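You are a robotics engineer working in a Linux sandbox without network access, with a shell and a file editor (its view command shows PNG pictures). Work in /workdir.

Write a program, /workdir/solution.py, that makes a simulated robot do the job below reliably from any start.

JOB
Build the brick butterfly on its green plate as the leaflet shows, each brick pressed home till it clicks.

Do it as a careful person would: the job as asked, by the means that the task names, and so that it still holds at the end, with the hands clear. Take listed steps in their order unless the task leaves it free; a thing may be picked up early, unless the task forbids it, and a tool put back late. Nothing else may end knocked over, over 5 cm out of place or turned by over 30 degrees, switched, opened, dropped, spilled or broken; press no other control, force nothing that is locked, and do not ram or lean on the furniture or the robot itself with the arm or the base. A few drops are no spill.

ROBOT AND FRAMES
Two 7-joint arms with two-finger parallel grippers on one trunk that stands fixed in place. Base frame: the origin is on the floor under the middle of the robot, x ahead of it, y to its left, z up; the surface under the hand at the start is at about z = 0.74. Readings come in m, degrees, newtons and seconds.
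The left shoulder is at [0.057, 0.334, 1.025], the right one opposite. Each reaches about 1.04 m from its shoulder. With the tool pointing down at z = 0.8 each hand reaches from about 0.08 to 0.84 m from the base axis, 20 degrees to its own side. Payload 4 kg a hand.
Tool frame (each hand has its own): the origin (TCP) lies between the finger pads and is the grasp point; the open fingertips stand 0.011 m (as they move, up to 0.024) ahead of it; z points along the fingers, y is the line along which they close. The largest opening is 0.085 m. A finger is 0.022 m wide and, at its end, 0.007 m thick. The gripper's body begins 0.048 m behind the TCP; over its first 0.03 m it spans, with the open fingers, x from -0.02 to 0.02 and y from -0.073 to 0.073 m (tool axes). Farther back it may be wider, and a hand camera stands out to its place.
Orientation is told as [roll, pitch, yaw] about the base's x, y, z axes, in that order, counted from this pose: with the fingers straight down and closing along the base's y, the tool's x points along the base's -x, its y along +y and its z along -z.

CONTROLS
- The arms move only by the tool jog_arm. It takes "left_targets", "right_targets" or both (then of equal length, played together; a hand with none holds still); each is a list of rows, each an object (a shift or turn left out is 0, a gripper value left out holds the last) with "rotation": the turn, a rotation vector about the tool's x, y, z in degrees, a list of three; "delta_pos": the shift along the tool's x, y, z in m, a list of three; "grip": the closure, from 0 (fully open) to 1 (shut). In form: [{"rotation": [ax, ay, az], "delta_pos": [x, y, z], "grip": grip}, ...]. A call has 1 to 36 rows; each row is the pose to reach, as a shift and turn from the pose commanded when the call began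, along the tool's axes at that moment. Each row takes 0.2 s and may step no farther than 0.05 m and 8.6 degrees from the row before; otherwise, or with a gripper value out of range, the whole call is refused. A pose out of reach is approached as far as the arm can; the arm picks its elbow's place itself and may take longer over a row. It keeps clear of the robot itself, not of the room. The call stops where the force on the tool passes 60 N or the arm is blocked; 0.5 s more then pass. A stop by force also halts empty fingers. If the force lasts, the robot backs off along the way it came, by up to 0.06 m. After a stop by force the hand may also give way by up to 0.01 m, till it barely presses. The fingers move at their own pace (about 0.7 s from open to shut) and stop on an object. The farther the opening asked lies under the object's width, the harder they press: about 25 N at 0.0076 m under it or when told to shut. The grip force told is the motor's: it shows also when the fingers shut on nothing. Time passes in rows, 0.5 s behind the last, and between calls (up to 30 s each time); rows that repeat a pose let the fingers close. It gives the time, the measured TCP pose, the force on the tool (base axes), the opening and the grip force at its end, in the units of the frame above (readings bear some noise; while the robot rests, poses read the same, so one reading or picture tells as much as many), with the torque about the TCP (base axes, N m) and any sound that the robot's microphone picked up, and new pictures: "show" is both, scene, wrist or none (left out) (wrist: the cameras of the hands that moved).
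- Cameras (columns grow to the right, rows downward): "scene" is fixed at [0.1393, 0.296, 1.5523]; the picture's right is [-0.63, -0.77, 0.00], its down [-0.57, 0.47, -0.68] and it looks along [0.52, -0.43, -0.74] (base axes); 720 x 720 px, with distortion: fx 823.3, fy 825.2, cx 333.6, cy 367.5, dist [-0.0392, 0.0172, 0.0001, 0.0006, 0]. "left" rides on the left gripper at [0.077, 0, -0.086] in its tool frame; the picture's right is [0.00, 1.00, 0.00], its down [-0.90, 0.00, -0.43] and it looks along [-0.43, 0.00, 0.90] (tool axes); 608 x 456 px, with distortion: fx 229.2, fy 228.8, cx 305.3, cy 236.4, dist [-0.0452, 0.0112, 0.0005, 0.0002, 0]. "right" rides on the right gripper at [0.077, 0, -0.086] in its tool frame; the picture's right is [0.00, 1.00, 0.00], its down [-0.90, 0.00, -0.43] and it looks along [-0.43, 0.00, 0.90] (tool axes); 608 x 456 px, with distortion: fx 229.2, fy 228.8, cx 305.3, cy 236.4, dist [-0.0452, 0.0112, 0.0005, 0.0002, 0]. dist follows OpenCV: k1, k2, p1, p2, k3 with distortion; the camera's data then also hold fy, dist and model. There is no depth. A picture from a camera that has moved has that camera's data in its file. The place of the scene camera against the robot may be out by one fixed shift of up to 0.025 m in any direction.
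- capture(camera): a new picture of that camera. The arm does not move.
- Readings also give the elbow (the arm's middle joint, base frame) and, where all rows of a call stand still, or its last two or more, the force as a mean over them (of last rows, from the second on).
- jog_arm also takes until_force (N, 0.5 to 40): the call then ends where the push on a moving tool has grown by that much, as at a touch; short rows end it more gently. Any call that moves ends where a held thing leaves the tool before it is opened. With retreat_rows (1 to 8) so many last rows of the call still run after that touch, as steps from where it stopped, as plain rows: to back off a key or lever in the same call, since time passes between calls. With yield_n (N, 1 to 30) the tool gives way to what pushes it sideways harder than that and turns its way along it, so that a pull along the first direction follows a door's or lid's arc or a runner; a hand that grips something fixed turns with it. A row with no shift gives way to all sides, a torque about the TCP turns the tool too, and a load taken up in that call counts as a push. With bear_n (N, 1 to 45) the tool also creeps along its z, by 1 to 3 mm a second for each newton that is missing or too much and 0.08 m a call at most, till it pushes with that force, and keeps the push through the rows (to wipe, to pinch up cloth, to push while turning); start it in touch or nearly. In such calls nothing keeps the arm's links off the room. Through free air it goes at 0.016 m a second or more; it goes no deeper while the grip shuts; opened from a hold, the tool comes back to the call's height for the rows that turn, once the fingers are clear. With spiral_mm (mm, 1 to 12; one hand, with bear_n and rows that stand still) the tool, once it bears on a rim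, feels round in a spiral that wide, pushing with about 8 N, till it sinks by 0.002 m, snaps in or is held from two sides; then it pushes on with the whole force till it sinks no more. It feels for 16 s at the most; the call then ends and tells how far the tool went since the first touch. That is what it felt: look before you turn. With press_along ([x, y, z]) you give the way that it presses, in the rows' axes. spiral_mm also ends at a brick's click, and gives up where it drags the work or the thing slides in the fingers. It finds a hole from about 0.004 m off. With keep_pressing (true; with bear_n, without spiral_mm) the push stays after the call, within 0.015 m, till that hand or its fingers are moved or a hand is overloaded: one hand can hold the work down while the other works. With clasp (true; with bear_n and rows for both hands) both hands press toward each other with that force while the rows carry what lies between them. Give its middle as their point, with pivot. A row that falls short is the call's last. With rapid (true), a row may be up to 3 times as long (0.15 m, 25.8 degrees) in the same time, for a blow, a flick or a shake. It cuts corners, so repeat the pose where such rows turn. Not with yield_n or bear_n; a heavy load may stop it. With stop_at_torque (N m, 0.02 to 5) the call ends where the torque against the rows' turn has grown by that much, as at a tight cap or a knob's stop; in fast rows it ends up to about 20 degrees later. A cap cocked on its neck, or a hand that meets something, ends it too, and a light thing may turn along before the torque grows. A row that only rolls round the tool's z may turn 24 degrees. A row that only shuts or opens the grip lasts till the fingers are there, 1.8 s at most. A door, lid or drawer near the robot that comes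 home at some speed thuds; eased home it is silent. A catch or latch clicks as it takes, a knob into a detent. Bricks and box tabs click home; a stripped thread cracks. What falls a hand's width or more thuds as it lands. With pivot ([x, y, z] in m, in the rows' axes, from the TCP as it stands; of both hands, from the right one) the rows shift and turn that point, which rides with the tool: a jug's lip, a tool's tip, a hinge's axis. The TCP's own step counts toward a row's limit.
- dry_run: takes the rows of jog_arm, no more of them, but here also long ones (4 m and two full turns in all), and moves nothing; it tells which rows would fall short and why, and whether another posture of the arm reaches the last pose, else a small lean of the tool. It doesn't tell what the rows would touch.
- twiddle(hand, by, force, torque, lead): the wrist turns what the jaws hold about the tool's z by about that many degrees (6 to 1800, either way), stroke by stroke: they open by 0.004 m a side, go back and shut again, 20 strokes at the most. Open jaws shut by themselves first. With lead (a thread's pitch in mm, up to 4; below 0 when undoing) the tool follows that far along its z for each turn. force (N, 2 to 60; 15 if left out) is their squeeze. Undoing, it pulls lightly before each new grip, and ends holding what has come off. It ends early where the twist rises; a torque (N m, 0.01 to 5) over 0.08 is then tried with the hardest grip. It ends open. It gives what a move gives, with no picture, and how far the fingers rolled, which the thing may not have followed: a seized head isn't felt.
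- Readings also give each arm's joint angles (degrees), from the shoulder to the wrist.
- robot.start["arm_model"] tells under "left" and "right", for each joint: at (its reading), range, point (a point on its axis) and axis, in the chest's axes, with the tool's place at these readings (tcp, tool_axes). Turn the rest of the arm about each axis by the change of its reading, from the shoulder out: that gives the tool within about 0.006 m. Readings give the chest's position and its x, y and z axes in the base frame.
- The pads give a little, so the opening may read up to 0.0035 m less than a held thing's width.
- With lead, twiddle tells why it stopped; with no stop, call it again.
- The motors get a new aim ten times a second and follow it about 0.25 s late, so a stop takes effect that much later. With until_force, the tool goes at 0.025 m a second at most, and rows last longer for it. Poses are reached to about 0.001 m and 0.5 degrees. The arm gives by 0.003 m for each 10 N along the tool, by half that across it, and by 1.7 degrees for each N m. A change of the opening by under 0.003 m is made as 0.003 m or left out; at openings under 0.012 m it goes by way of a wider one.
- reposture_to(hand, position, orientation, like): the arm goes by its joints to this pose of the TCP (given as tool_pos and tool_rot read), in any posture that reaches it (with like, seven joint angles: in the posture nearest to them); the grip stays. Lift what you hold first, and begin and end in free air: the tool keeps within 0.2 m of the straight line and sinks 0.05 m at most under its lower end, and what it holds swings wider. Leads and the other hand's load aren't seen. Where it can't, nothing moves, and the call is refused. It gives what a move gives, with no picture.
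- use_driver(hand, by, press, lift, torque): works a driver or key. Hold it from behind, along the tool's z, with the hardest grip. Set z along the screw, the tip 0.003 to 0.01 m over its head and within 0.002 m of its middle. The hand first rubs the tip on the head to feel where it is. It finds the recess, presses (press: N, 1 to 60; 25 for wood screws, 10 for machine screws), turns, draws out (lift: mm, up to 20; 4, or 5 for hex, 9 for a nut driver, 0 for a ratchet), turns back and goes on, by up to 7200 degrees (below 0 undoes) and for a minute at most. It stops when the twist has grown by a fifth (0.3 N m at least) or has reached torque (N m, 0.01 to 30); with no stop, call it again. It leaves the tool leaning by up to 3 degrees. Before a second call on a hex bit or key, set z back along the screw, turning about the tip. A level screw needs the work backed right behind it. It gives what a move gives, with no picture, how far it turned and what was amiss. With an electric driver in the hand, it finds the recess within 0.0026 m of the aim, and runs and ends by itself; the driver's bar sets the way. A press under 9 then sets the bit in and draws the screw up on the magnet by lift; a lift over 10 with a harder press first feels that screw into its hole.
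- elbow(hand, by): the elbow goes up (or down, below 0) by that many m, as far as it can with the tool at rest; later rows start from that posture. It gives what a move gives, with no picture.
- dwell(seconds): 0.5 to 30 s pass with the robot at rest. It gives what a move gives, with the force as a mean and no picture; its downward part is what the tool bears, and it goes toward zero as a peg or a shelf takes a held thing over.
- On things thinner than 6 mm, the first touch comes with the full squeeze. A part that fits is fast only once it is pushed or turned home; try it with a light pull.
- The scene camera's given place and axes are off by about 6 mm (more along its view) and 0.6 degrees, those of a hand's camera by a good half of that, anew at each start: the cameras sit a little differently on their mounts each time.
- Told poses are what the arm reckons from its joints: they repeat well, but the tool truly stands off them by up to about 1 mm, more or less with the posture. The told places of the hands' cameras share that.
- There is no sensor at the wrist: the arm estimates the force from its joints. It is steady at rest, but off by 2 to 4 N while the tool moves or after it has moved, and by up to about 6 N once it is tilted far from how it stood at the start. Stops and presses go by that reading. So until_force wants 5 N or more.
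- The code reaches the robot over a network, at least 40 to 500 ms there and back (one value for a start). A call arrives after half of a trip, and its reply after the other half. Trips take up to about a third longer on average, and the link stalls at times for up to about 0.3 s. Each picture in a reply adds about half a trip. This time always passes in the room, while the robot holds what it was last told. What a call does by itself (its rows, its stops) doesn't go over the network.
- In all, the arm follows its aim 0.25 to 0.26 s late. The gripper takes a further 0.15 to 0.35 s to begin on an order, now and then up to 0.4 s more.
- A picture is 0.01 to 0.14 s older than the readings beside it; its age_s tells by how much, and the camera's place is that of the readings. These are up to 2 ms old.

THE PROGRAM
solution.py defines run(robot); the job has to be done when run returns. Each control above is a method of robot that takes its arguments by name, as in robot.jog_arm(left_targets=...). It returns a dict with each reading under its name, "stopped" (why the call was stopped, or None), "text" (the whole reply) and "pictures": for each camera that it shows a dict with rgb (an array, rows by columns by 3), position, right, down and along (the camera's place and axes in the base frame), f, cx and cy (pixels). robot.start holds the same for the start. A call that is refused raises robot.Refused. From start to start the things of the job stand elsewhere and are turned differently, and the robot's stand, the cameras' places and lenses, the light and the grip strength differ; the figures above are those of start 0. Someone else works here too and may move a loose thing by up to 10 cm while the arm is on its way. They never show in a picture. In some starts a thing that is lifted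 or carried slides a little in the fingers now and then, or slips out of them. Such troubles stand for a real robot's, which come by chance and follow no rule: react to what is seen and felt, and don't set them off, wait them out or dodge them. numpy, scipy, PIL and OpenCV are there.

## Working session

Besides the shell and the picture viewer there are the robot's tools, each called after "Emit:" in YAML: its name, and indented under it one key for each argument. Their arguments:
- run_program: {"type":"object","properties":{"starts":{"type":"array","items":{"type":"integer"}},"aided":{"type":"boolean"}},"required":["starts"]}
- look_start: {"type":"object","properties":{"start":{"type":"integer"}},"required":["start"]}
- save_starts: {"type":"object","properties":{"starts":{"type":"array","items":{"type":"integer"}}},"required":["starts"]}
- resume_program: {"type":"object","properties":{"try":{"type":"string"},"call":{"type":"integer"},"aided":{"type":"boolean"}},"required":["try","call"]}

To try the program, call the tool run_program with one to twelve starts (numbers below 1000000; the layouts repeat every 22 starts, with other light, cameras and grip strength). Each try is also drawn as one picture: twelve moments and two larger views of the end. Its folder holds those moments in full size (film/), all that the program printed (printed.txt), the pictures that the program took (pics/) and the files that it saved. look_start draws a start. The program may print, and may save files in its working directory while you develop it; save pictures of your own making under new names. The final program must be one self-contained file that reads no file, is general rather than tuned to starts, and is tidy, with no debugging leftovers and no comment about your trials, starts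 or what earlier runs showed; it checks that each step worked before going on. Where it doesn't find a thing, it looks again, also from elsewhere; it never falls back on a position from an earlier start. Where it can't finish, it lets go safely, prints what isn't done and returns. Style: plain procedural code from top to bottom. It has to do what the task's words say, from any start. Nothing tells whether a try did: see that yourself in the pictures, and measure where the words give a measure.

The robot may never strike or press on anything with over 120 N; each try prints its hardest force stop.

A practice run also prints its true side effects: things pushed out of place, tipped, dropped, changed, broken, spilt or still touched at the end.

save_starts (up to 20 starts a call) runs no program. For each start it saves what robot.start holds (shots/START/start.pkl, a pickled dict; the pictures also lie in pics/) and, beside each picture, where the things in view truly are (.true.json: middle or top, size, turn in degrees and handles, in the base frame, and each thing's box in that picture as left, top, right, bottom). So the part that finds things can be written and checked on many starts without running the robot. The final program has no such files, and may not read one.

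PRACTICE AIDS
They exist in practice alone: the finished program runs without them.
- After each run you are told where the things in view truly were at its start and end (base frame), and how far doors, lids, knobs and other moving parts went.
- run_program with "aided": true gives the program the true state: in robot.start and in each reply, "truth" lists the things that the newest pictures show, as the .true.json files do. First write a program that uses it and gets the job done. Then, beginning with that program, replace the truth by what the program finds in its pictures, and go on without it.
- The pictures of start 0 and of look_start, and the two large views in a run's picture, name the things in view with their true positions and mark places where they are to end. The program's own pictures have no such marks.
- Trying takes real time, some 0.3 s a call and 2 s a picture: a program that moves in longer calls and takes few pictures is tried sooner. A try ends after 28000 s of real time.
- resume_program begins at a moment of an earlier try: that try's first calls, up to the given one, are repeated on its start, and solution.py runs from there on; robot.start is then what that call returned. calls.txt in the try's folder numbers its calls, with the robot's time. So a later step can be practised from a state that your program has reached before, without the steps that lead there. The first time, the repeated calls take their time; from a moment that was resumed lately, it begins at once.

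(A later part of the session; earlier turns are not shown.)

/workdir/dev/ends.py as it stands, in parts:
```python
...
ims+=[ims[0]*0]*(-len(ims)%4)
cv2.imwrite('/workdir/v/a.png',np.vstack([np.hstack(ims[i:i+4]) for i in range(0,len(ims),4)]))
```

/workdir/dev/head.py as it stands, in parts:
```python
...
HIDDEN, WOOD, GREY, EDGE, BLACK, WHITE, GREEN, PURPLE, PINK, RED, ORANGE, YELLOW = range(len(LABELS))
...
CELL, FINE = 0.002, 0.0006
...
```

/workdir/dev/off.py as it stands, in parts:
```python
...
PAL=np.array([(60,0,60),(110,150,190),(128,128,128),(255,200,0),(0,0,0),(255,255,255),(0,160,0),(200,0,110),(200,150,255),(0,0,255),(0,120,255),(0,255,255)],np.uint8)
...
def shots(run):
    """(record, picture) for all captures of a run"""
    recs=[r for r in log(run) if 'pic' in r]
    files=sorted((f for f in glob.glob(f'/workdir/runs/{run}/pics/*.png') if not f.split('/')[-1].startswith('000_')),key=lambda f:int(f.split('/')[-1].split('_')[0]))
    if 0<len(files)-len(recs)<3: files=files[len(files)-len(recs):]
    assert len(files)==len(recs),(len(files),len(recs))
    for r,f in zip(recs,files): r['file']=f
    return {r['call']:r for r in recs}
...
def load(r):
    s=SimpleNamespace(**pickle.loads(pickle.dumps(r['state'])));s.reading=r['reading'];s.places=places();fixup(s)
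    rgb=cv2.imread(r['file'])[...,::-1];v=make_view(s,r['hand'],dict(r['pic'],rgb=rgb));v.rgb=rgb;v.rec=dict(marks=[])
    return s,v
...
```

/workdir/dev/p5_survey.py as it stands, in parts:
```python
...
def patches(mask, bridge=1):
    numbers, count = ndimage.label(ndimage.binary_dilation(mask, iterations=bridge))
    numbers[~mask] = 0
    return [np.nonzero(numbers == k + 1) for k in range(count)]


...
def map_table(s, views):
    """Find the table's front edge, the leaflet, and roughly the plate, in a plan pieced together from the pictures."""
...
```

```bash
cd /workdir && cat dev/p8_handle.py dev/p9_build.py
```

```text
# ---- Handling loose bricks and the plate ----

def grip_width(kind, axis):
    return 2 * STUD_RADIUS if axis == "studs" else STUDS[kind][axis != "x"] * PITCH - 2 * GAP


def strain(s, hand, G):
    """How near a pose comes to the wrist's stop, from 0 (far from it) to 1."""
    return (abs(nearest(heading_of(G) - bearing(s, hand, G[:3, 3]), 0)) / 180) ** 4


def comfortable(s, hand, G):
    return reachable(s, hand, G) and strain(s, hand, G) < 0.6


def easy_heading(s, hand, p, lean):
    """The heading at which the hand leans so far with its wrist out to its own side, where it doesn't flip over."""
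    return bearing(s, hand, p) - 1.2 * lean * np.sign(s.shoulder[hand][1])


def with_room(s, points, hand, G, width, cost):
    """The grip at G with the opening that suits the room there best, or None."""
    grips = []
    for play in (0.008, 0.005, 0.003):
        gap = clearance(s, points, G, width + 2 * play)
        if gap > 0.001:
            grips.append(SimpleNamespace(hand=hand, G=G, width=width, opening=width + 2 * play,
                                         cost=cost + (0.008 - play) * 150 + max(0, 0.005 - gap) * 150))
    return min(grips, key=lambda grip: grip.cost, default=None)


def building_pose(brick, place, heading):
    """Where the upright hand stands to take a brick for that place; it leaves the brick's lower part free."""
    tips = {"studs": (-PITCH / 2, 0, BODY + 0.0003), "high": (0, 0, 0.0105)}.get(place.grip, (0, 0, 0.0082))
    return hand_pose(*apply(brick.T, np.array(tips)) + (0, 0, fingertip(grip_width(brick.kind, place.grip))), heading)


def building_grip(s, brick, place, about=None):
    """The easiest grip on an upright brick that suits its place, at about that heading if one is given; or None."""
    hand, points, grips = s.builder, obstacles(s, brick), []
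    first = yaw_of(brick.T) + (90 if place.grip in ("x", "studs") else 0)
    for heading in first + np.arange(0, 360, min(180, SYMMETRY[brick.kind])):
        G = building_pose(brick, place, heading)
        if comfortable(s, hand, G) and (about is None or abs(nearest(heading - about, 0)) < 12):
            cost = strain(s, hand, G) + (brick.kind == "slope") * strain(s, hand, s.plate @ place.T @ inv(brick.T) @ G)
            grips.append(with_room(s, points, hand, G, grip_width(brick.kind, place.grip), cost))
    return min(filter(None, grips), key=lambda grip: grip.cost, default=None)


def skew(kind, closing):
    """How far fingers that close along this direction of a brick are from lying flat on two of its sides."""
    x, y, z = np.degrees(np.arccos(np.abs(closing).clip(0, 1)))
    return min(90 - z, z + 15) if kind == "round" else min(x + 15 * (kind == "slope"), y, z + 15)


def upright_lean(T):
    """The lean of the hand at which a brick that is held like this stands upright."""
    return nearest(np.degrees(np.arctan2(T[0, 2], -T[2, 2])), 20)


def moving_grip(s, brick):
    """The easiest grip of either hand on a brick that lies any way up, by which it can best be turned upright."""
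    points, options, best = obstacles(s, brick), [], None
    centre = apply(brick.T, np.array([0, 0, BODY / 2]))
    headings = [np.degrees(np.arctan2(y, x)) + more
                for x, y, z in brick.T[:3, :3].T if abs(z) < 0.7 for more in (90, -90)]
    for hand in s.shoulder:
        for heading in headings + list(range(0, 360, 20)):
            for lean in (-30, -15, 0, 15, 25, 35, 45):
                G = hand_pose(*centre, heading, lean)
                T = inv(G) @ brick.T
                unturned = 100 if abs(T[1, 2]) > 0.5 else abs(upright_lean(T) - np.clip(upright_lean(T), -15, 60))
                awkward = 1 + abs(nearest(heading - easy_heading(s, hand, centre, lean), 0)) / 120
                cost = (skew(brick.kind, T[1, :3]) / 15 + unturned / 20 + awkward * abs(lean) / 60
                        + 0.8 * (hand != s.builder))
                extent = apply(T, hull_points(brick.kind))[:, 1]
                for depth, more in ((0.008, 0), (0.003, 0.4), (-0.002, 1)):
                    pose = G @ frame((0, middle_of(extent), depth - fingertip(np.ptp(extent))))
                    lowest = apply(pose, finger_solids(np.ptp(extent))[0])[:, 2].min()
                    pose = raised(pose, max(0, s.table + 0.0025 - lowest))
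                    if comfortable(s, hand, pose):
                        options.append((cost + more + strain(s, hand, pose), hand, pose, np.ptp(extent)))
    for cost, hand, pose, width in sorted(options, key=lambda option: option[0]):
        if best is not None and best.cost < cost:
            break
        grip = with_room(s, points, hand, pose, width, cost + doubts(s, brick.at) * DICE.random())
        if grip is not None and (best is None or grip.cost < best.cost):
            best = grip
    return best


def slipped(s, held):
    return abs(s.reading[held.hand + "_width"] - held.width) > 0.002


def holding(s, held):
    """Whether the fingers still have the brick, if only by its studs."""
    if s.reading["stopped"] or slipped(s, held):
        set_fingers(s, held.hand, 0)
    return s.reading[held.hand + "_width"] > 0.005


def strike_off(s, brick):
    s.loose = [other for other in s.loose if other is not brick]


def grasp(s, brick, grip, T):
    """Go down on a brick that lies at T, shut the fingers and lift it. Returns whether the hand holds it."""
    hand, G = grip.hand, grip.G
    short = sink(s, hand, G[2, 3])
    width = set_fingers(s, hand, 0) if short < 0.003 else 0
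    say("  pick", hand, show(G), "short %.1f" % (short * 1000), "width", width, "of %.4f" % grip.width, s.reading[hand + "_finger_force"])  #dbg
    if not grip.width / 2 < width < grip.width + 0.004:
        set_fingers(s, hand, grip.opening)
        lift(s, hand, 0.04)
        s.doubts.append(brick.at)
        brick.T = None
        return False
    strike_off(s, brick)
    s.held = SimpleNamespace(hand=hand, brick=brick, width=width, opening=grip.opening, T=inv(raised(G, short)) @ T)
    s.lost = None if brick is s.lost else s.lost
    lift(s, hand, 0.014)
    return True


def pick(s, brick, place, heading):
    """Take a brick for that place, after a close look at it from that side. Returns whether the hand holds it."""
    hand = s.builder
    if not inspect(s, hand, brick, heading):
        brick.T = None
    grip = building_grip(s, brick, place, heading) if brick.T is not None and brick.kind == place.kind else None
    if grip is None:
        s.doubts.append(brick.at)
        return False
    G = grip.G
    move(s, hand, raised(G, max(0.03, s.aim[hand][2, 3] - G[2, 3])), raised(G, 0.024), opening=grip.opening, rest=4)
    return grasp(s, brick, grip, flat(*brick.T[:3, 3], heading_of(G)) if brick.kind == "round" else brick.T)


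def free_spots(s, size, near, keep_out=()):
    """Places on the table with room for a thing of that radius; first come roomy ones within the builder's reach."""
    spots = floor_grid(np.arange(s.front + 0.035, 0.8, 0.008), np.arange(*s.span, 0.008), s.table).reshape(-1, 3)
    room = cKDTree(np.vstack([obstacles(s)[:, :2], *keep_out])).query(spots[:, :2])[0] - size
    beyond = np.maximum(0, radius(s, s.builder, spots) - (REACH - 0.015))
    cost = (40 * np.maximum(0, 0.022 - room) + 6 * np.maximum(0, 0.035 - room) + 0.5 * (beyond > 0) + 3 * beyond
            + 0.3 * norm(spots[:, :2] - near, axis=1) + 3 * np.maximum(0, 0.16 - norm(spots - s.plate[:3, 3], axis=1)))
    return [spots[k] for k in np.argsort(cost) if room[k] > 0.006]


def resting_pose(s, held, keep_out):
    """A tool pose that sets the held brick down with room around it, as nearly upright as the hand can lean."""
    hand, points, hull = held.hand, obstacles(s), apply(held.T, hull_points(held.brick.kind))
    solid, wanted = np.vstack([hull, *finger_solids(held.width)[:2]]), upright_lean(held.T) * (abs(held.T[1, 2]) < 0.5)
    size = norm(corners(held.brick.kind)[:, :2], axis=1).max() + 0.01 * held.brick.tipped
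    spots = free_spots(s, size, s.aim[hand][:2, 3], keep_out)
    for lean in dict.fromkeys(np.clip(wanted, (-30, -15, 0), (65, 55, 40))):
        for spot in spots[:60] + spots[60::12]:
            for more in (0, 25, -25, 50, -50, 90, -90)[:7 if abs(lean) < 30 else 3]:
                G = hand_pose(0, 0, 0, easy_heading(s, hand, spot, lean) + more, lean)
                G = frame(spot - (*apply(G, middle_of(hull))[:2], apply(G, solid)[:, 2].min())) @ G
                if reachable(s, hand, G) and clearance(s, points, G, held.opening) > 0.003:
                    return G
    return None


def note_loss(s):
    lift(s, s.held.hand, 0.03)
    s.lost, s.held, s.stale = s.held.brick, None, True


def put_down(s, keep_out=()):
    """Set the held brick on a free part of the table and let go."""
    held, brick, hand = s.held, s.held.brick, s.held.hand
    for _ in range(4):
        G = resting_pose(s, held, keep_out)
        if G is None:
            break
        travel(s, hand, raised(G, 0.03))
        short = sink(s, hand, G[2, 3], past=0.006 if brick.tipped else 0.001) if holding(s, held) else 0
        say("  put down", show(G), "lean %.0f" % upright_lean(inv(G)), "short %.1f" % (short * 1000))  #dbg
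        if not holding(s, held):
            return note_loss(s)
        if short < (0.022 if slipped(s, held) else 0.012):
            unsure = brick.tipped or slipped(s, held)
            note_brick(s, brick, brick.kind, raised(s.aim[hand], G[2, 3] - s.aim[hand][2, 3]) @ held.T)
            brick.T = None if unsure or brick.tipped else brick.T
            s.loose.append(brick)
            set_fingers(s, hand, held.opening)
            s.held = None
            return lift(s, hand, 0.04)
        lift(s, hand, 0.02)
        keep_out, s.stale = [*keep_out, footprint("2x3", G @ held.T)], True
    raise Stuck("there is no free place on the table")


def ready(s, hand):
    s.stale = s.stale or hand not in s.calibrated and not calibrate(s, hand)
    return not s.stale


def examine(s, brick):
    """Make sure that the brick's kind and pose are known; one that isn't where it was seen is struck off."""
    hand = s.builder if radius(s, s.builder, brick.at) < 0.8 else min(s.shoulder, key=lambda h: radius(s, h, brick.at))
    if brick.T is None and ready(s, hand):
        on_plate = np.abs(apply(inv(s.plate), np.r_[brick.at, 0])[:2]).max() < 5 * PITCH + 0.005
        if (on_plate or not inspect(s, hand, brick, bearing(s, hand, brick.at))) and not study(s, hand, brick):
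            strike_off(s, brick)
            s.doubts.append(brick.at)
            s.stale = True
    return brick.T is not None


def ferry(s, brick, keep_out=()):
    """Move a brick to a free place near the building hand, turning it upright. Returns whether a grip was found."""
    grip = moving_grip(s, brick)
    say("ferry", LABELS[brick.colour], brick.kind, brick.at, "TIPPED" if brick.tipped else "", grip and (grip.hand, "%.0f" % upright_lean(inv(grip.G)), "%.3f %.2f" % (grip.opening, grip.cost)))  #dbg
    if grip is not None and ready(s, grip.hand):
        above = raised(grip.G, max(0.024, brick.top + 0.032 - grip.G[2, 3]))
        if not travel(s, grip.hand, above, opening=grip.opening):
            s.doubts.append(brick.at)
        elif grasp(s, brick, grip, brick.T):
            put_down(s, [*keep_out, brick.cells])
    return grip is not None


def shift_aside(s, brick, keep_out=()):
    """Move a brick away, or else the neighbour that keeps the fingers from it."""
    if examine(s, brick) and not ferry(s, brick, keep_out):
        s.doubts.append(brick.at)
        near = [other for other in s.loose if other is not brick and norm(other.at - brick.at) < 0.09]
        for other in sorted(near, key=lambda other: norm(other.at - brick.at)):
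            if not examine(s, other) or ferry(s, other, keep_out):
                return
        brick.T = None


def fetch(s, place):
    """Take the next step toward holding a brick as that place needs it. Returns whether the building hand does."""
    bricks = [b for b in s.loose if b.colour == place.colour and b.kind in (None, place.kind)]
    if not bricks:
        s.searches += 1
        if s.searches > 4:
            raise Stuck(f"a {LABELS[place.colour]} brick can't be found")
        s.lost, s.stale = s.lost or SimpleNamespace(colour=place.colour, kind=place.kind), True
        return False
    brick = min(bricks, key=lambda b: radius(s, s.builder, b.at) + doubts(s, b.at))
    if doubts(s, brick.at) > 12:
        raise Stuck(f"a {LABELS[place.colour]} brick lies where the fingers can't take it")
    if not examine(s, brick) or brick.kind != place.kind:
        return False
    grip = None if brick.tipped or doubts(s, brick.at) % 3 == 2 else building_grip(s, brick, place)
    if grip is None:
        shift_aside(s, brick)
    return grip is not None and pick(s, brick, place, heading_of(grip.G))


def resurvey(s):
    s.stale = False
    if s.surveys > 24 or not any(survey(s) for _ in range(3)):
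        raise Stuck("the plate or a brick can't be found")
    if s.lost is not None:
        search_plate(s)


def furthest_place(s, T):
    return radius(s, s.builder, apply(T, np.array([place.T[:3, 3] for place in s.places[len(s.built):]]))).max()


def swept(s, shift):
    stages = np.linspace(0, 1, 2 + int(norm(shift) / 0.02))
    return np.vstack([footprint("plate", s.plate)[::3] + k * shift for k in stages])


def in_the_way(s, shift):
    area = cKDTree(swept(s, shift))
    return [brick for brick in s.loose if area.query(brick.cells)[0].min() < (0.014 if shift.any() else 0.007)]


def needed_shift(s):
    """How the plate is best moved for the hand to build on it upright."""
    if furthest_place(s, s.plate) < REACH + 0.005:
        return np.zeros(2)
    shifts = floor_grid(np.arange(-0.32, 0.01, 0.01), np.arange(-0.3, 0.31, 0.02), 0).reshape(-1, 3)
    edge = apply(s.plate, corners("plate"))[:, 0].min() - s.front
    shifts = [v[:2] for v in shifts if edge + v[0] > 0.01 and furthest_place(s, frame(v) @ s.plate) < REACH - 0.01]
    if not shifts:
        raise Stuck("the plate can't be brought within reach")
    return min(sorted(shifts, key=norm)[:60], key=lambda v: norm(v) + 0.05 * len(in_the_way(s, v)))


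def slide_plate(s, shift):
    """Press the plate flat with the fingertips on its free rows, and draw it along the table."""
    hand, top = s.builder, apply(s.plate, np.array([-4.2 * PITCH, 0, PLATE + STUD_HEIGHT]))
    poses = [leaned(s, hand, top, heading, fingertip(0.04)) for heading in (yaw_of(s.plate), bearing(s, hand, top))]
    G = next((T for T in poses if T is not None), None)
    if G is not None:
        pads = np.vstack(hand_solids(G, 0.04)[:2])
        G = frame(top - pads[pads[:, 2] < pads[:, 2].min() + 0.001].mean(0)) @ G
        arrived = travel(s, hand, raised(G, 0.025), opening=0.04)
        if arrived and -0.007 < sink(s, hand, G[2, 3], past=0.01, step=0.003) < 0.005:
            pressed = raised(s.aim[hand], -0.005)
            move(s, hand, pressed, frame((*shift, 0)) @ pressed, step=0.005, until_force=30)
< truncated lines 303-314 >
...None:
            examine(s, brick)
        else:
            shift_aside(s, brick, [swept(s, shift)])
    elif shift.any():
        before = s.plate[:2, 3]
        s.stale = overview(s, before, yaw_of(s.plate)) is None or norm(s.plate[:2, 3] - before) > 0.01
        if not s.stale:
            slide_plate(s, shift)
    return not blocking and not shift.any()
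# ---- Building ----

def see_held(view, held):
    """Measure how the brick sits in the fingers. Returns whether it still sits as it was taken."""
    model = visible_edges(view, [(held.brick.kind, held.T)], view.tool)
    if len(model[0]) < 10:
        return False
    shifts = [(x, 0, z) for x in np.arange(-0.005, 0.0051, 0.001) for z in np.arange(-0.004, 0.0041, 0.001)]
    start = best_of(view, model, [view.tool @ frame(v) for v in shifts])
    free, free_share = fit([(view, model)], start, (0.005, 0.0005, 0.005, 0.005, 0.1, 0.01))
    firm, firm_share = fit([(view, model)], view.tool, (0.0015, 0.0005, 0.0002, 0.003, 0.004, 0.008))
    slide = six(inv(view.tool @ held.T) @ free @ held.T)
    slid = free_share > max(firm_share + 0.2, 0.76) and (abs(slide[2]) > 0.0015 or norm(slide[3:5]) > 0.05)
    say("  held free", slide[:3] * 1000, np.degrees(slide[3:]), "%.2f" % free_share, "firm", six(inv(view.tool) @ firm @ held.T)[:3] * 1000, np.degrees(six(inv(view.tool) @ firm)[3:]), "%.2f" % firm_share)  #dbg
    mark(view, model, free if slid else firm)  #dbg
    held.seen = inv(view.tool) @ (free if slid else firm) @ held.T
    if slid:
        held.T = held.seen
    return not slid and firm_share > (0.15 if held.brick.kind == "round" else 0.3)


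def standoff(s, place):
    """A small shift away from the bricks that the new one will stand next to, in the plate's frame."""
    def box(p):
        points = apply(p.T, corners(p.kind))
        return points.min(0), points.max(0)

    away, (low, high) = np.zeros(3), box(place)
    for other in s.built:
        other_low, other_high = box(other)
        gaps = np.maximum(low - other_high, other_low - high)
        if gaps.max() < 0.001 and np.sum(gaps < -0.005) == 2 and gaps[2] < -0.005:
            away[gaps.argmax()] += np.sign(low - other_low)[gaps.argmax()]
    return 0.002 * np.sign(away)


def seat_pose(s, place, held, shift=(0, 0, 0)):
    """The upright tool pose that has the held brick in its place, or so far from it along the plate's axes."""
    brick = s.plate @ frame(shift) @ place.T @ turn("z", held.turn)
    upright = hand_pose(0, 0, 0, heading_of(brick @ inv(held.seen)))
    x, y, _ = brick[:3, 3] - (upright @ held.seen)[:3, 3]
    return frame((x, y, s.table + place.T[2, 3] + shift[2] + held.T[2, 3])) @ upright


def choose_turn(s, place, held):
    """Of the ways round that the brick fits its place with the fingers where they have room, take the easiest."""
    first = 90 if place.kind == "2x2" and abs(held.T[1, 1]) < 0.7 else 0

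    def effort(angle):
        held.turn = angle
        return strain(s, held.hand, seat_pose(s, place, held))

    held.turn = min([0] if place.kind == "slope" else [first, first + 180], key=effort)


def see_plate(s, view, others=()):
    """Measure the plate anew. Returns whether it still lies flat at about the same place."""
    T = track_plate(s, view, level(s, s.plate), others)
    if T is None or T[2, 3] > max(s.table + 0.0005, s.plate[2, 3]) + 0.0013:
        return False
    s.plate = T
    return True


def sight(s, place, held):
    """Measure the plate and the held brick in one picture. Returns what is amiss, if anything."""
    view = look(s, held.hand)
    if not holding(s, held):
        return "lost"
    as_taken = not slipped(s, held) and see_held(view, held)
    if not see_plate(s, view, [(place.kind, view.tool @ held.seen)]):
        return "moved"
    return None if as_taken else "askew"


def pushing(s, hand, pose, force):
    """What to ask of the arm for a push straight down at a pose: under load it gives way up and a little outward."""
    outward = (pose[:2, 3] - s.shoulder[hand][:2]) / radius(s, hand, pose[:3, 3])
    return frame(-GIVE * force * np.r_[0.19 * outward, 1]) @ pose


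def press(s, hand, pose, kind, clicks):
    """Press down at a pose, harder and harder till so many bricks are home, then ease off along the same line.
    A held brick that doesn't begin to sink is off its studs, and isn't forced. Returns the height reached."""
    for stage, force in enumerate(PUSHES[kind]):
        unstopped = move(s, hand, pushing(s, hand, raised(pose, 0.003), force + 5), step=0.002, rest=2, until_force=40)
        height = tool(s, hand)[2, 3] - pose[2, 3]
        F = apply(turn("z", -bearing(s, hand, pose[:3, 3])), np.array(s.reading[hand + "_ft_force"]))  #dbg
        say("    stage", force, "h %.1f" % (height * 1000), "F", F.round(1), "xy", (tool(s, hand) - pose)[:2, 3] * 1000, "r %.2f" % radius(s, hand, pose[:3, 3]), s.clicks - clicks)  #dbg
        highest = 0.0027 if s.held is not None and stage >= 2 else 0.006
        if stage > 0 and s.clicks >= clicks or not unstopped or not -0.0015 < height < highest:
            break
    if unstopped:
        move(s, hand, raised(pose, height), step=0.003, until_force=40)
    return height


def top_pose(s, place, heading):
    """Where the shut fingertips bear on the middle of a brick: on its studs, or on a slope's ridge beside them."""
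    T, point = s.plate @ place.T, stud_tops(place.kind).mean(0)
    if place.kind == "slope":
        lengthwise = abs(np.cos(np.radians(heading - yaw_of(T)))) > 0.7
        point = np.array([(FINGER_HALF_WIDTH if lengthwise else 0.007) - 0.0023, 0, BODY])
    return hand_pose(*apply(T, point)[:2], s.table + place.T[2, 3] + point[2] + fingertip(0), heading)


def press_top(s, place, heading, clicks):
    """Press on a brick that stands on its place with the shut fingers. Returns how high above its seat it stands."""
    hand = s.builder
    above = raised(top_pose(s, place, heading), 0.014)
    move(s, hand, raised(s.aim[hand], max(0, above[2, 3] - s.aim[hand][2, 3])), above, step=0.006)
    see_plate(s, look(s, hand), [(place.kind, s.plate @ place.T)])
    top = top_pose(s, place, heading)
    move(s, hand, raised(top, 0.012), opening=0, rest=5)
    height = press(s, hand, top, place.kind, clicks)
    say("  ON TOP %.1f" % (height * 1000), s.clicks - clicks)  #dbg
    move(s, hand, raised(top, 0.014), step=0.005)
    return height


def let_go(s, held):
    """Open the fingers only so far that their backs keep clear of the neighbouring bricks."""
    set_fingers(s, held.hand, held.width + 0.004)
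    s.held = None


def take_again(s, place, held, height):
    """Grip the brick that stands so high above its seat."""
    G = raised(seat_pose(s, place, held), height)
    move(s, held.hand, raised(G, s.aim[held.hand][2, 3] - G[2, 3]), opening=held.width + 0.005, rest=5)
    sink(s, held.hand, G[2, 3])
    set_fingers(s, held.hand, 0)
    s.held = held


def lift_off(s, place, held):
    """Lift a brick that hasn't gone home, and look again. If it takes the plate along, set both down as they were."""
    hand, z = held.hand, tool(s, held.hand)[2, 3]
    on_studs = z < seat_pose(s, place, held)[2, 3] + 0.006
    lift(s, hand, z + 0.006 - s.aim[hand][2, 3], step=0.003)
    amiss = sight(s, place, held)
    return "wedged" if amiss == "moved" and on_studs and sink(s, hand, z, step=0.002) < 0.002 else amiss


def finish(s, place, held, clicks):
    """Let go of a brick on its studs. Unless it has clicked, press on its top, and take it off if that doesn't do.
    Returns "home", or else what is amiss, if anything."""
    for _ in range(4):
        let_go(s, held)
        height = 0 if s.clicks >= clicks else press_top(s, place, heading_of(s.aim[held.hand]), clicks)
        if s.clicks >= clicks or height < 0.0015:
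            return "home"
        take_again(s, place, held, height)
        amiss = lift_off(s, place, held)
        if amiss != "wedged":
            return amiss
    raise Stuck("a brick is wedged on the studs")


def press_home(s, place, held):
    """Set the held brick on its place, press it home and let go. Returns "home", or else what was amiss."""
    hand, held.seen, clicks = held.hand, held.T, s.clicks + 1
    choose_turn(s, place, held)
    above = max(model_height(s) - place.T[2, 3], STUD_HEIGHT) + 0.008
    hover = STUD_HEIGHT + 0.004 + (BODY if place.grip == "studs" else 0)
    travel(s, hand, seat_pose(s, place, held, standoff(s, place) + (0, 0, above)))
    outcome = sight(s, place, held)
    for attempt, (dx, dy) in enumerate(np.array(SEARCH) / 1000):
        if outcome:
            return outcome
        goal = seat_pose(s, place, held, standoff(s, place) + (0, 0, hover))
        move(s, hand, raised(goal, max(0, s.aim[hand][2, 3] - goal[2, 3])))
        if s.aim[hand][2, 3] > goal[2, 3] + 0.001 and sink(s, hand, goal[2, 3]) > 0.002:
            lift(s, hand, 0.01)
            outcome = sight(s, place, held)
            continue
        outcome = sight(s, place, held)
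        if outcome:
            return outcome
        seat = seat_pose(s, place, held) @ frame((dx, dy, 0))
        move(s, hand, raised(seat, hover - 0.001))
        off = apply(inv(s.plate @ place.T), (tool(s, hand) @ held.seen)[:3, 3])  #dbg
        height = sink(s, hand, seat[2, 3] + 0.002, step=0.002) + 0.002
        if height < 0.006:
            height = press(s, hand, seat, place.kind, clicks)
        say("  PRESS", place.kind, np.array([dx, dy]) * 1000, "off", off[:2] * 1000, "h %.1f" % (height * 1000), "CLICK" if s.clicks >= clicks else "miss")  #dbg
        needs_more = attempt == 4 and height < 0.0045 and place.kind != "round"
        if s.clicks < clicks and height > 0.002 and not needs_more:
            if height < 0.01:  # it stands on the studs, which tells how deep it sits in the fingers
                held.T = frame((0, 0, height - STUD_HEIGHT)) @ held.T
            outcome = lift_off(s, place, held)
            if outcome != "wedged":
                continue
        outcome = finish(s, place, held, clicks)
    return outcome or "no click"


def uncovered(s, place):
    """Whether no other brick sits on this one's studs."""
    tops = apply(place.T, stud_tops(place.kind))
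    for other in s.built:
        underside = (*np.array(STUDS[other.kind]) * PITCH / 2, 0.005)
        if np.all(np.abs(apply(inv(other.T), tops)) < underside, axis=1).any():
            return False
    return True


def press_again(s):
    """While fewer bricks have clicked home than are built in, press on the upper ones, the latest first."""
    latest = s.built[-1].T[:3, 3]
    for place in sorted(s.built, key=lambda place: norm(place.T[:3, 3] - latest)):
        if s.clicks >= len(s.built) or not uncovered(s, place):
            continue
        tops = [top_pose(s, place, yaw_of(s.plate) + more) for more in (0, 90, 180, 270)]
        tops = [top for top in tops if clearance(s, obstacles(s), raised(top, 0.006), 0.016) > 0]
        if tops:
            top = min(tops, key=lambda top: strain(s, s.builder, top))
            say("  AGAIN", s.built.index(place))  #dbg
            travel(s, s.builder, raised(top, 0.014), opening=0.016)
            press_top(s, place, heading_of(top), len(s.built))
            look_at_model(s)


def look_at_model(s):
    lift(s, s.builder, 0.03, step=0.006)
    if overview(s, s.plate[:2, 3], yaw_of(s.plate)) is None:
        resurvey(s)


def set_brick(s, place):
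    """Build the held brick in and check it, or else put it back on the table. Returns whether it is built in."""
    shortfall, before = len(s.built) - s.clicks, s.plate[:2, 3]
    outcome = press_home(s, place, s.held)
    say("result", outcome)  #dbg
    if outcome == "home":
        s.built.append(place)
        look_at_model(s)
        if len(s.built) - s.clicks > shortfall:
            press_again(s)
    elif outcome == "lost":
        note_loss(s)
    else:
        lift(s, s.builder, 0.03)
        if outcome == "moved":
            overview(s, before, yaw_of(s.plate))
            s.stale = True
        put_down(s)
        if outcome == "moved" and norm(s.plate[:2, 3] - before) < 0.01:
            slide_plate(s, np.zeros(2))
    return outcome == "home"


def add_brick(s, place):
    s.searches = 0
    for _ in range(60):
        if s.stale:
            resurvey(s)
        elif plate_ready(s) and fetch(s, place) and set_brick(s, place):
            return
    raise Stuck("a brick couldn't be picked up or didn't go home")


def prepare(s):
    """Find everything, and measure the table's height and the camera's mount."""
    for _ in range(3):
        resurvey(s)
        hand, spot = s.builder, free_spots(s, 0.02, s.plate[:2, 3])[0]
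        touch = hand_pose(*spot + (0, 0, fingertip(0)), bearing(s, hand, spot))
        travel(s, hand, raised(touch, 0.02), opening=0)
        height = sink(s, hand, touch[2, 3], past=0.01, step=0.002)
        say("touch", height)  #dbg
        lift(s, hand, 0.04)
        if abs(height) < 0.005:
            s.table += height
            s.plate = level(s, s.plate)
            if calibrate(s, hand):
                return
    raise Stuck("the table and the plate couldn't be measured")


def withdraw(s):
    """Lower whatever is still held till it bears on something, let go, and take the hand away."""
    if s.held is not None:
        sink(s, s.held.hand, s.table + fingertip(0) + 0.003)
        set_fingers(s, s.held.hand, s.held.opening)
        s.held = None
    park(s, s.working)


def run(robot):
    arms = robot.start["arm_model"]
    s = SimpleNamespace(robot=robot, reading=robot.start, table=TABLE, plate=None, builder=None, working=None,
                        held=None, lost=None, built=[], loose=[], doubts=[], calibrated=[], balance={},
                        surveys=0, searches=0, stale=False, clicks=0, span=(-0.5, 0.3), wall=-1.0)
    s.shoulder = {hand: np.add(robot.start["chest position"], arms[hand]["point"][1]) for hand in ("left", "right")}
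    s.wrist_sign = {hand: np.sign(arms[hand]["axis"][6][2]) for hand in s.shoulder}
    s.aim = {hand: tool(s, hand) for hand in s.shoulder}
    s.mount = {hand: np.eye(4) for hand in s.shoulder}
    s.places = [SimpleNamespace(colour=LABELS.index(colour), kind=kind, grip=grip,
                                T=flat((4.5 - row) * PITCH, (4.5 - column) * PITCH, PLATE + layer * BODY, yaw))
                for _, colour, kind, column, row, layer, yaw, grip in LEAFLET]
    try:
        park(s, "right")
        prepare(s)
        for place in s.places:
            say("=====", len(s.built), LABELS[place.colour], place.kind)  #dbg
            add_brick(s, place)
        press_again(s)
        print("The butterfly is built." if s.clicks >= len(s.built) else "Not done: a brick hasn't clicked home.")
    except (Stuck, robot.Refused) as reason:
        print(f"Not done: {len(s.places) - len(s.built)} bricks are still missing, because {reason}.")
    finally:  #dbg
        save()  #dbg
    withdraw(s)
```

```bash
cd /workdir && cat dev/p5_survey.py; sed -n 338,362p runs/037_start100/calls.txt; tail -12 runs/037_start100/calls.txt; cat dev/t8.py; cat dev/off.py
```

```text
# ---- Finding things from above ----

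def patches(mask, bridge=1):
    numbers, count = ndimage.label(ndimage.binary_dilation(mask, iterations=bridge))
    numbers[~mask] = 0
    return [np.nonzero(numbers == k + 1) for k in range(count)]


def filled(mask):
    hull = cv2.convexHull(cv2.findNonZero(np.uint8(mask)))
    return cv2.fillConvexPoly(np.zeros(mask.shape, np.uint8), hull, 1) > 0


def map_table(s, views):
    """Find the table's front edge, the leaflet, and roughly the plate, in a plan pieced together from the pictures."""
    grid = floor_grid(np.arange(0.4, 1.06, CELL), np.arange(-0.85, 0.6, CELL), s.table + PLATE)
    layers = np.array([label_at(view, grid) for view in views])
    slant = np.array([norm(grid[..., :2] - view.T[:2, 3], axis=-1) for view in views])
    labels = np.take_along_axis(layers, (slant + (layers == HIDDEN)).argmin(0)[None], 0)[0]
    middle = labels[:, np.abs(grid[0, :, 1]) < 0.3]
    s.front = grid[np.argmax((middle == WOOD).sum(1) > 0.4 * middle.shape[1]), 0, 0]
    printed = (labels == GREEN) & (grid[..., 0] > 0.9) & (np.abs(grid[..., 1]) < 0.45)
    sheet = np.zeros_like(printed)
    for cells in patches(labels > GREY, 2) if printed.any() else []:
        x, y = grid[cells][:, :2].T
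        if len(x) > 30 and x.max() > 0.98 and x.min() > 0.75 and abs(y.mean() - np.median(grid[printed][:, 1])) < 0.36:
            sheet[cells] = True
    if sheet.any():
        columns = sheet.any(0)
        slope, offset = theilslopes(grid[sheet.argmax(0)[columns], 0, 0], grid[0, columns, 1], method="joint")[:2]
        sheet = filled(sheet & (grid[..., 0] > slope * grid[..., 1] + offset - 0.006))
    s.sheet = grid[sheet][:, :2]
    green = patches((labels == GREEN) & ~sheet & (grid[..., 0] > s.front), 2)
    square = [cells for cells in green if 0.008 < len(cells[0]) * CELL ** 2 < 0.032]
    s.dbg_labels = labels  #dbg
    return grid[max(square, key=lambda cells: len(cells[0]))].mean(0)[:2] if square else None


def find_wall(s, views):
    """How far the hand may go toward the wall at the table's right end, whose foot shows as a dark seam."""
    view, ys = min(views, key=lambda view: view.T[:2, 3].sum()), np.arange(-1.0, -0.6, CELL)
    strip = sample(view.image, project(view, floor_grid(np.arange(0.55, 0.78, 0.01), ys, s.table)))
    seam = ndimage.black_tophat(np.median(np.log(strip.mean(-1).clip(0) + 8), 0), 15)
    return (ys[seam.argmax()] if seam.max() > 0.15 else ys[0]) + (0.005 if view.calibrated else 0.009)


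def halved(points):
    """A patch as it is, or in two if it is too long for one brick."""
    spread = points - points.mean(0)
    along = spread @ np.linalg.eigh(spread.T @ spread)[1][:, -1]
    return [points[along < 0], points[along >= 0]] if np.ptp(along) > 0.09 else [points]


def colour_patches(s, view, colour, extent):
    """Brick-sized patches of a colour below the camera, as points at half a brick's height. Dark seams don't count."""
    span = np.arange(-extent, extent, CELL)
    grid = floor_grid(view.T[0, 3] + span, view.T[1, 3] + span, s.table + 0.012)
    least, most = (0.5e-4, 7e-4) if colour in (RED, WHITE) else (2.5e-4, 50e-4)
    mask = ndimage.binary_opening(label_at(view, grid) == colour, np.ones((2, 2)))
    sized = [grid[cells] for cells in patches(mask) if least < len(cells[0]) * CELL ** 2 < most]
    if colour == BLACK:
        return [points for points in sized if min(cv2.minAreaRect(np.float32(points[:, :2]))[1]) > 0.013]
    return [half for points in sized for half in halved(points)]


def middle_of(points):
    return (points.min(0) + points.max(0)) / 2


def find_bricks(s, views):
    """Loose bricks on the table, each from the picture that shows it most nearly from above.
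    The longer a brick has been missed, the farther out the pictures are searched."""
    found, bricks, extent = [], [], 0.27 + 0.03 * s.searches
    taken = cKDTree(np.vstack([s.sheet, footprint("plate", s.plate)]))
    for view in views:
        for colour in (BLACK, WHITE, PURPLE, PINK, RED, ORANGE, YELLOW):
            for points in colour_patches(s, view, colour, extent + 0.03):
                middle = middle_of(points)
                slant = norm(middle[:2] - view.T[:2, 3])
                ring = label_at(view, middle + circle(norm(points - middle, axis=1).max() + 0.01, 40))
                if (slant < extent and s.front + 0.005 < middle[0] < 1.0 and np.mean(ring == WOOD) > 0.35
                        and taken.query(middle[:2])[0] > 0.008):
                    small = len(points) * CELL ** 2 < (1.5e-4 if colour in (RED, WHITE) else 7e-4)
                    deceptive = {WHITE: 1, BLACK: 0.1, YELLOW: 0.1}.get(colour, 0)
                    found.append((slant + 0.3 * small + 0.3 * np.mean(ring == HIDDEN) + deceptive, colour, points))
    for _, colour, points in sorted(found, key=lambda item: item[0]):
        at = middle_of(points)[:2]
        if all(norm(other.cells - at, axis=1).min() > 0.012 and norm(points[:, :2] - other.at, axis=1).min() > 0.006
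               for other in bricks):
            bricks.append(SimpleNamespace(colour=colour, kind=None, T=None, at=at, cells=points[:, :2],
                                          top=s.table + BODY + STUD_HEIGHT))
    return bricks


def footprint(kind, T):
    """Points spread over the ground that a part covers."""
    a, b = (np.linspace(-1, 1, 4 * n + 1) * (n * PITCH / 2 - GAP) for n in STUDS[kind])
    return apply(T, floor_grid(a, b, 0).reshape(-1, 3))[:, :2]
338 640.8 s jog_arm
339 642.3 s jog_arm
340 642.4 s capture
341 643.7 s jog_arm
342 645.3 s jog_arm
343 648.8 s jog_arm
344 652.8 s jog_arm
345 652.9 s capture
346 656.0 s jog_arm
347 656.1 s capture
348 659.4 s jog_arm
349 659.4 s capture
350 662.5 s jog_arm
351 662.6 s capture
352 665.6 s jog_arm
353 669.2 s jog_arm
354 669.3 s capture
355 672.4 s jog_arm
356 672.5 s capture
357 675.5 s jog_arm
358 675.6 s capture
359 678.7 s jog_arm
360 678.8 s capture
361 682.0 s jog_arm
362 682.1 s capture
398 749.2 s capture
399 752.2 s jog_arm
400 752.3 s capture
401 755.4 s jog_arm
402 755.4 s capture
403 758.5 s jog_arm
404 758.6 s capture
405 761.9 s jog_arm
406 762.0 s capture
407 765.1 s jog_arm
408 765.1 s capture
409 769.5 s jog_arm
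"""replays the surveys of runs; prints those whose counts by colour differ from what is still to be built"""
from off import *
import re,collections,os
LOUD[0]=False;n=bad=0
for pre in sys.argv[1:]:
  for d in sorted(glob.glob(f'/workdir/runs/{pre}_*')):
    run=d.split('/')[-1]
    try: sh=shots(run)
    except AssertionError: continue
    calls=sorted(sh)
    for l in open(d+'/out.txt'):
        m=re.match(r'\[(\d+) t\d+\] survey',l)
        if not m: continue
        c=int(m[1]);before=[k for k in calls if k<=c];i=max(j for j,k in enumerate(before) if sh[k]['hand']=='left')
        views=[load(sh[k])[1] for k in before[i-3:i+7]]
        s,_=load(sh[min(k for k in calls if k>c)]);s.searches=int(os.environ.get("S",0));map_table(s,views)
        for view in views: view.labels[covered_by(s,view,s.built,4 if view.calibrated else 12)]=HIDDEN
        B=find_bricks(s,views);got=collections.Counter(LABELS[b.colour] for b in B);want=collections.Counter(LABELS[p.colour] for p in s.places[len(s.built):]);n+=1
        if got!=want:
            bad+=1;print(run,c,'extra',dict(got-want),'missing',dict(want-got),'lost' if s.lost else '',[(b.at*1000).round().tolist() for b in B if LABELS[b.colour] in got-want])
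print(n,bad)
import pickle,sys,glob,json
for f in ['/workdir/dev/head.py','/workdir/dev/rec.py']+sorted(glob.glob('/workdir/dev/p[0-9]_*.py')): exec(compile(open(f).read(),f,'exec'))
from data import *
LOUD=[True]
def say(*a):
    if LOUD[0]: print(*a)
np.set_printoptions(precision=2,suppress=True,linewidth=170)
PAL=np.array([(60,0,60),(110,150,190),(128,128,128),(255,200,0),(0,0,0),(255,255,255),(0,160,0),(200,0,110),(200,150,255),(0,0,255),(0,120,255),(0,255,255)],np.uint8)
def state(): return SimpleNamespace(mount={'left':np.eye(4),'right':np.eye(4)},balance={},calibrated=[],table=.74)
def views(run,s=None):
    s=s or state();o=[]
    for tag,h,r in pickle.load(open(f'/workdir/runs/{run}/log.pkl','rb')):
        if h in r['pictures']:
            s.reading=r;v=make_view(s,h,r['pictures'][h]);v.tag=tag;v.rgb=r['pictures'][h]['rgb'];v.hand=h;o.append(v)
    return o
def montage(ims,n,name='a',z=1):
    ims=list(ims);ims+=[ims[0]*0]*(-len(ims)%n)
    m=np.vstack([np.hstack(ims[i:i+n]) for i in range(0,len(ims),n)])
    cv2.imwrite(f'/workdir/v/{name}.png',cv2.resize(m,None,fx=z,fy=z,interpolation=cv2.INTER_AREA if z<1 else cv2.INTER_CUBIC))
def log(run): return pickle.load(open(f'/workdir/runs/{run}/log.pkl','rb'))
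def shots(run):
    """(record, picture) for all captures of a run"""
    recs=[r for r in log(run) if 'pic' in r]
    files=sorted((f for f in glob.glob(f'/workdir/runs/{run}/pics/*.png') if not f.split('/')[-1].startswith('000_')),key=lambda f:int(f.split('/')[-1].split('_')[0]))
    if 0<len(files)-len(recs)<3: files=files[len(files)-len(recs):]
    assert len(files)==len(recs),(len(files),len(recs))
    for r,f in zip(recs,files): r['file']=f
    return {r['call']:r for r in recs}
def places(): return [SimpleNamespace(step=step, colour=LABELS.index(colour), kind=kind, grip=grip,T=flat((4.5 - row) * PITCH, (4.5 - column) * PITCH, PLATE + layer * BODY, yaw)) for step, colour, kind, column, row, layer, yaw, grip in LEAFLET]
def load(r):
    s=SimpleNamespace(**pickle.loads(pickle.dumps(r['state'])));s.reading=r['reading'];s.places=places();fixup(s)
    rgb=cv2.imread(r['file'])[...,::-1];v=make_view(s,r['hand'],dict(r['pic'],rgb=rgb));v.rgb=rgb;v.rec=dict(marks=[])
    return s,v
def draw(v,marks,z=1,box=None):
    im=np.ascontiguousarray(v.rgb[...,::-1]);u0,v0=0,0
    if box is not None: u0,v0,u1,v1=box;im=im[v0:v1,u0:u1]
    im=cv2.resize(im,None,fx=z,fy=z,interpolation=cv2.INTER_CUBIC)
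    for k,m in enumerate(marks):
        for p in m.reshape(-1,2)[::2]: cv2.circle(im,tuple(int(x) for x in ((p-(u0,v0)+.5)*z)),0 if z<3 else 1,[(0,255,255),(255,255,0),(0,0,255)][k%3],-1)
    return im
def trace(run,a,b):
    for r in log(run):
        if a<=r['call']<=b and 'pic' not in r:
            h=r['hand'];q=r['reading'];print(r['call'],'t%.1f'%q['time'],np.array(q[h+'_tool_pos'])*1000,q[h+'_tool_rot'],'F',q[h+'_ft_force'],'M',q[h+'_ft_torque'],'w',q[h+'_width'],(q['stopped'] or '')[:40])

def fixup(s):
    for k,v in dict(wall=-1,lost=None,doubts=[],clicks=len(s.built)).items():
        if not hasattr(s,k): setattr(s,k,v)
    for b in s.loose:
        if not hasattr(b,'top'): b.top=s.table+BODY+STUD_HEIGHT
        if not hasattr(b,'tipped'): b.tipped=False
```

```bash
cd /workdir/dev && cat > z1.py <<'E'
from off import *
sh=shots('037_start100');calls=[k for k in sorted(sh) if k>341]
print(calls)
vs=[load(sh[k])[1] for k in calls[:10]]
s,_=load(sh[calls[9]])
print(map_table(s,vs))
L=s.dbg_labels
g=patches(L==GREEN,2)
print([round(len(c[0])*CELL**2,4) for c in g if len(c[0])>20])
im=PAL[L][::-1,::-1]
a=np.ascontiguousarray(vs[7].rgb[...,::-1])
im=cv2.resize(im,(a.shape[1]*2,int(im.shape[0]*a.shape[1]*2/im.shape[1])),interpolation=cv2.INTER_NEAREST)
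cv2.imwrite('/workdir/v/a.png',np.vstack([im,np.hstack([a,np.ascontiguousarray(vs[4].rgb[...,::-1])])]))
E
python z1.py
```

```text
[345, 347, 349, 351, 354, 356, 358, 360, 362, 364, 367, 369, 371, 373, 376, 378, 380, 382, 384, 386, 389, 391, 393, 395, 398, 400, 402, 404, 406, 408]
None
[0.0075, 0.0034, 0.0012, 0.0019, 0.0001, 0.0011, 0.0012, 0.0006]
```

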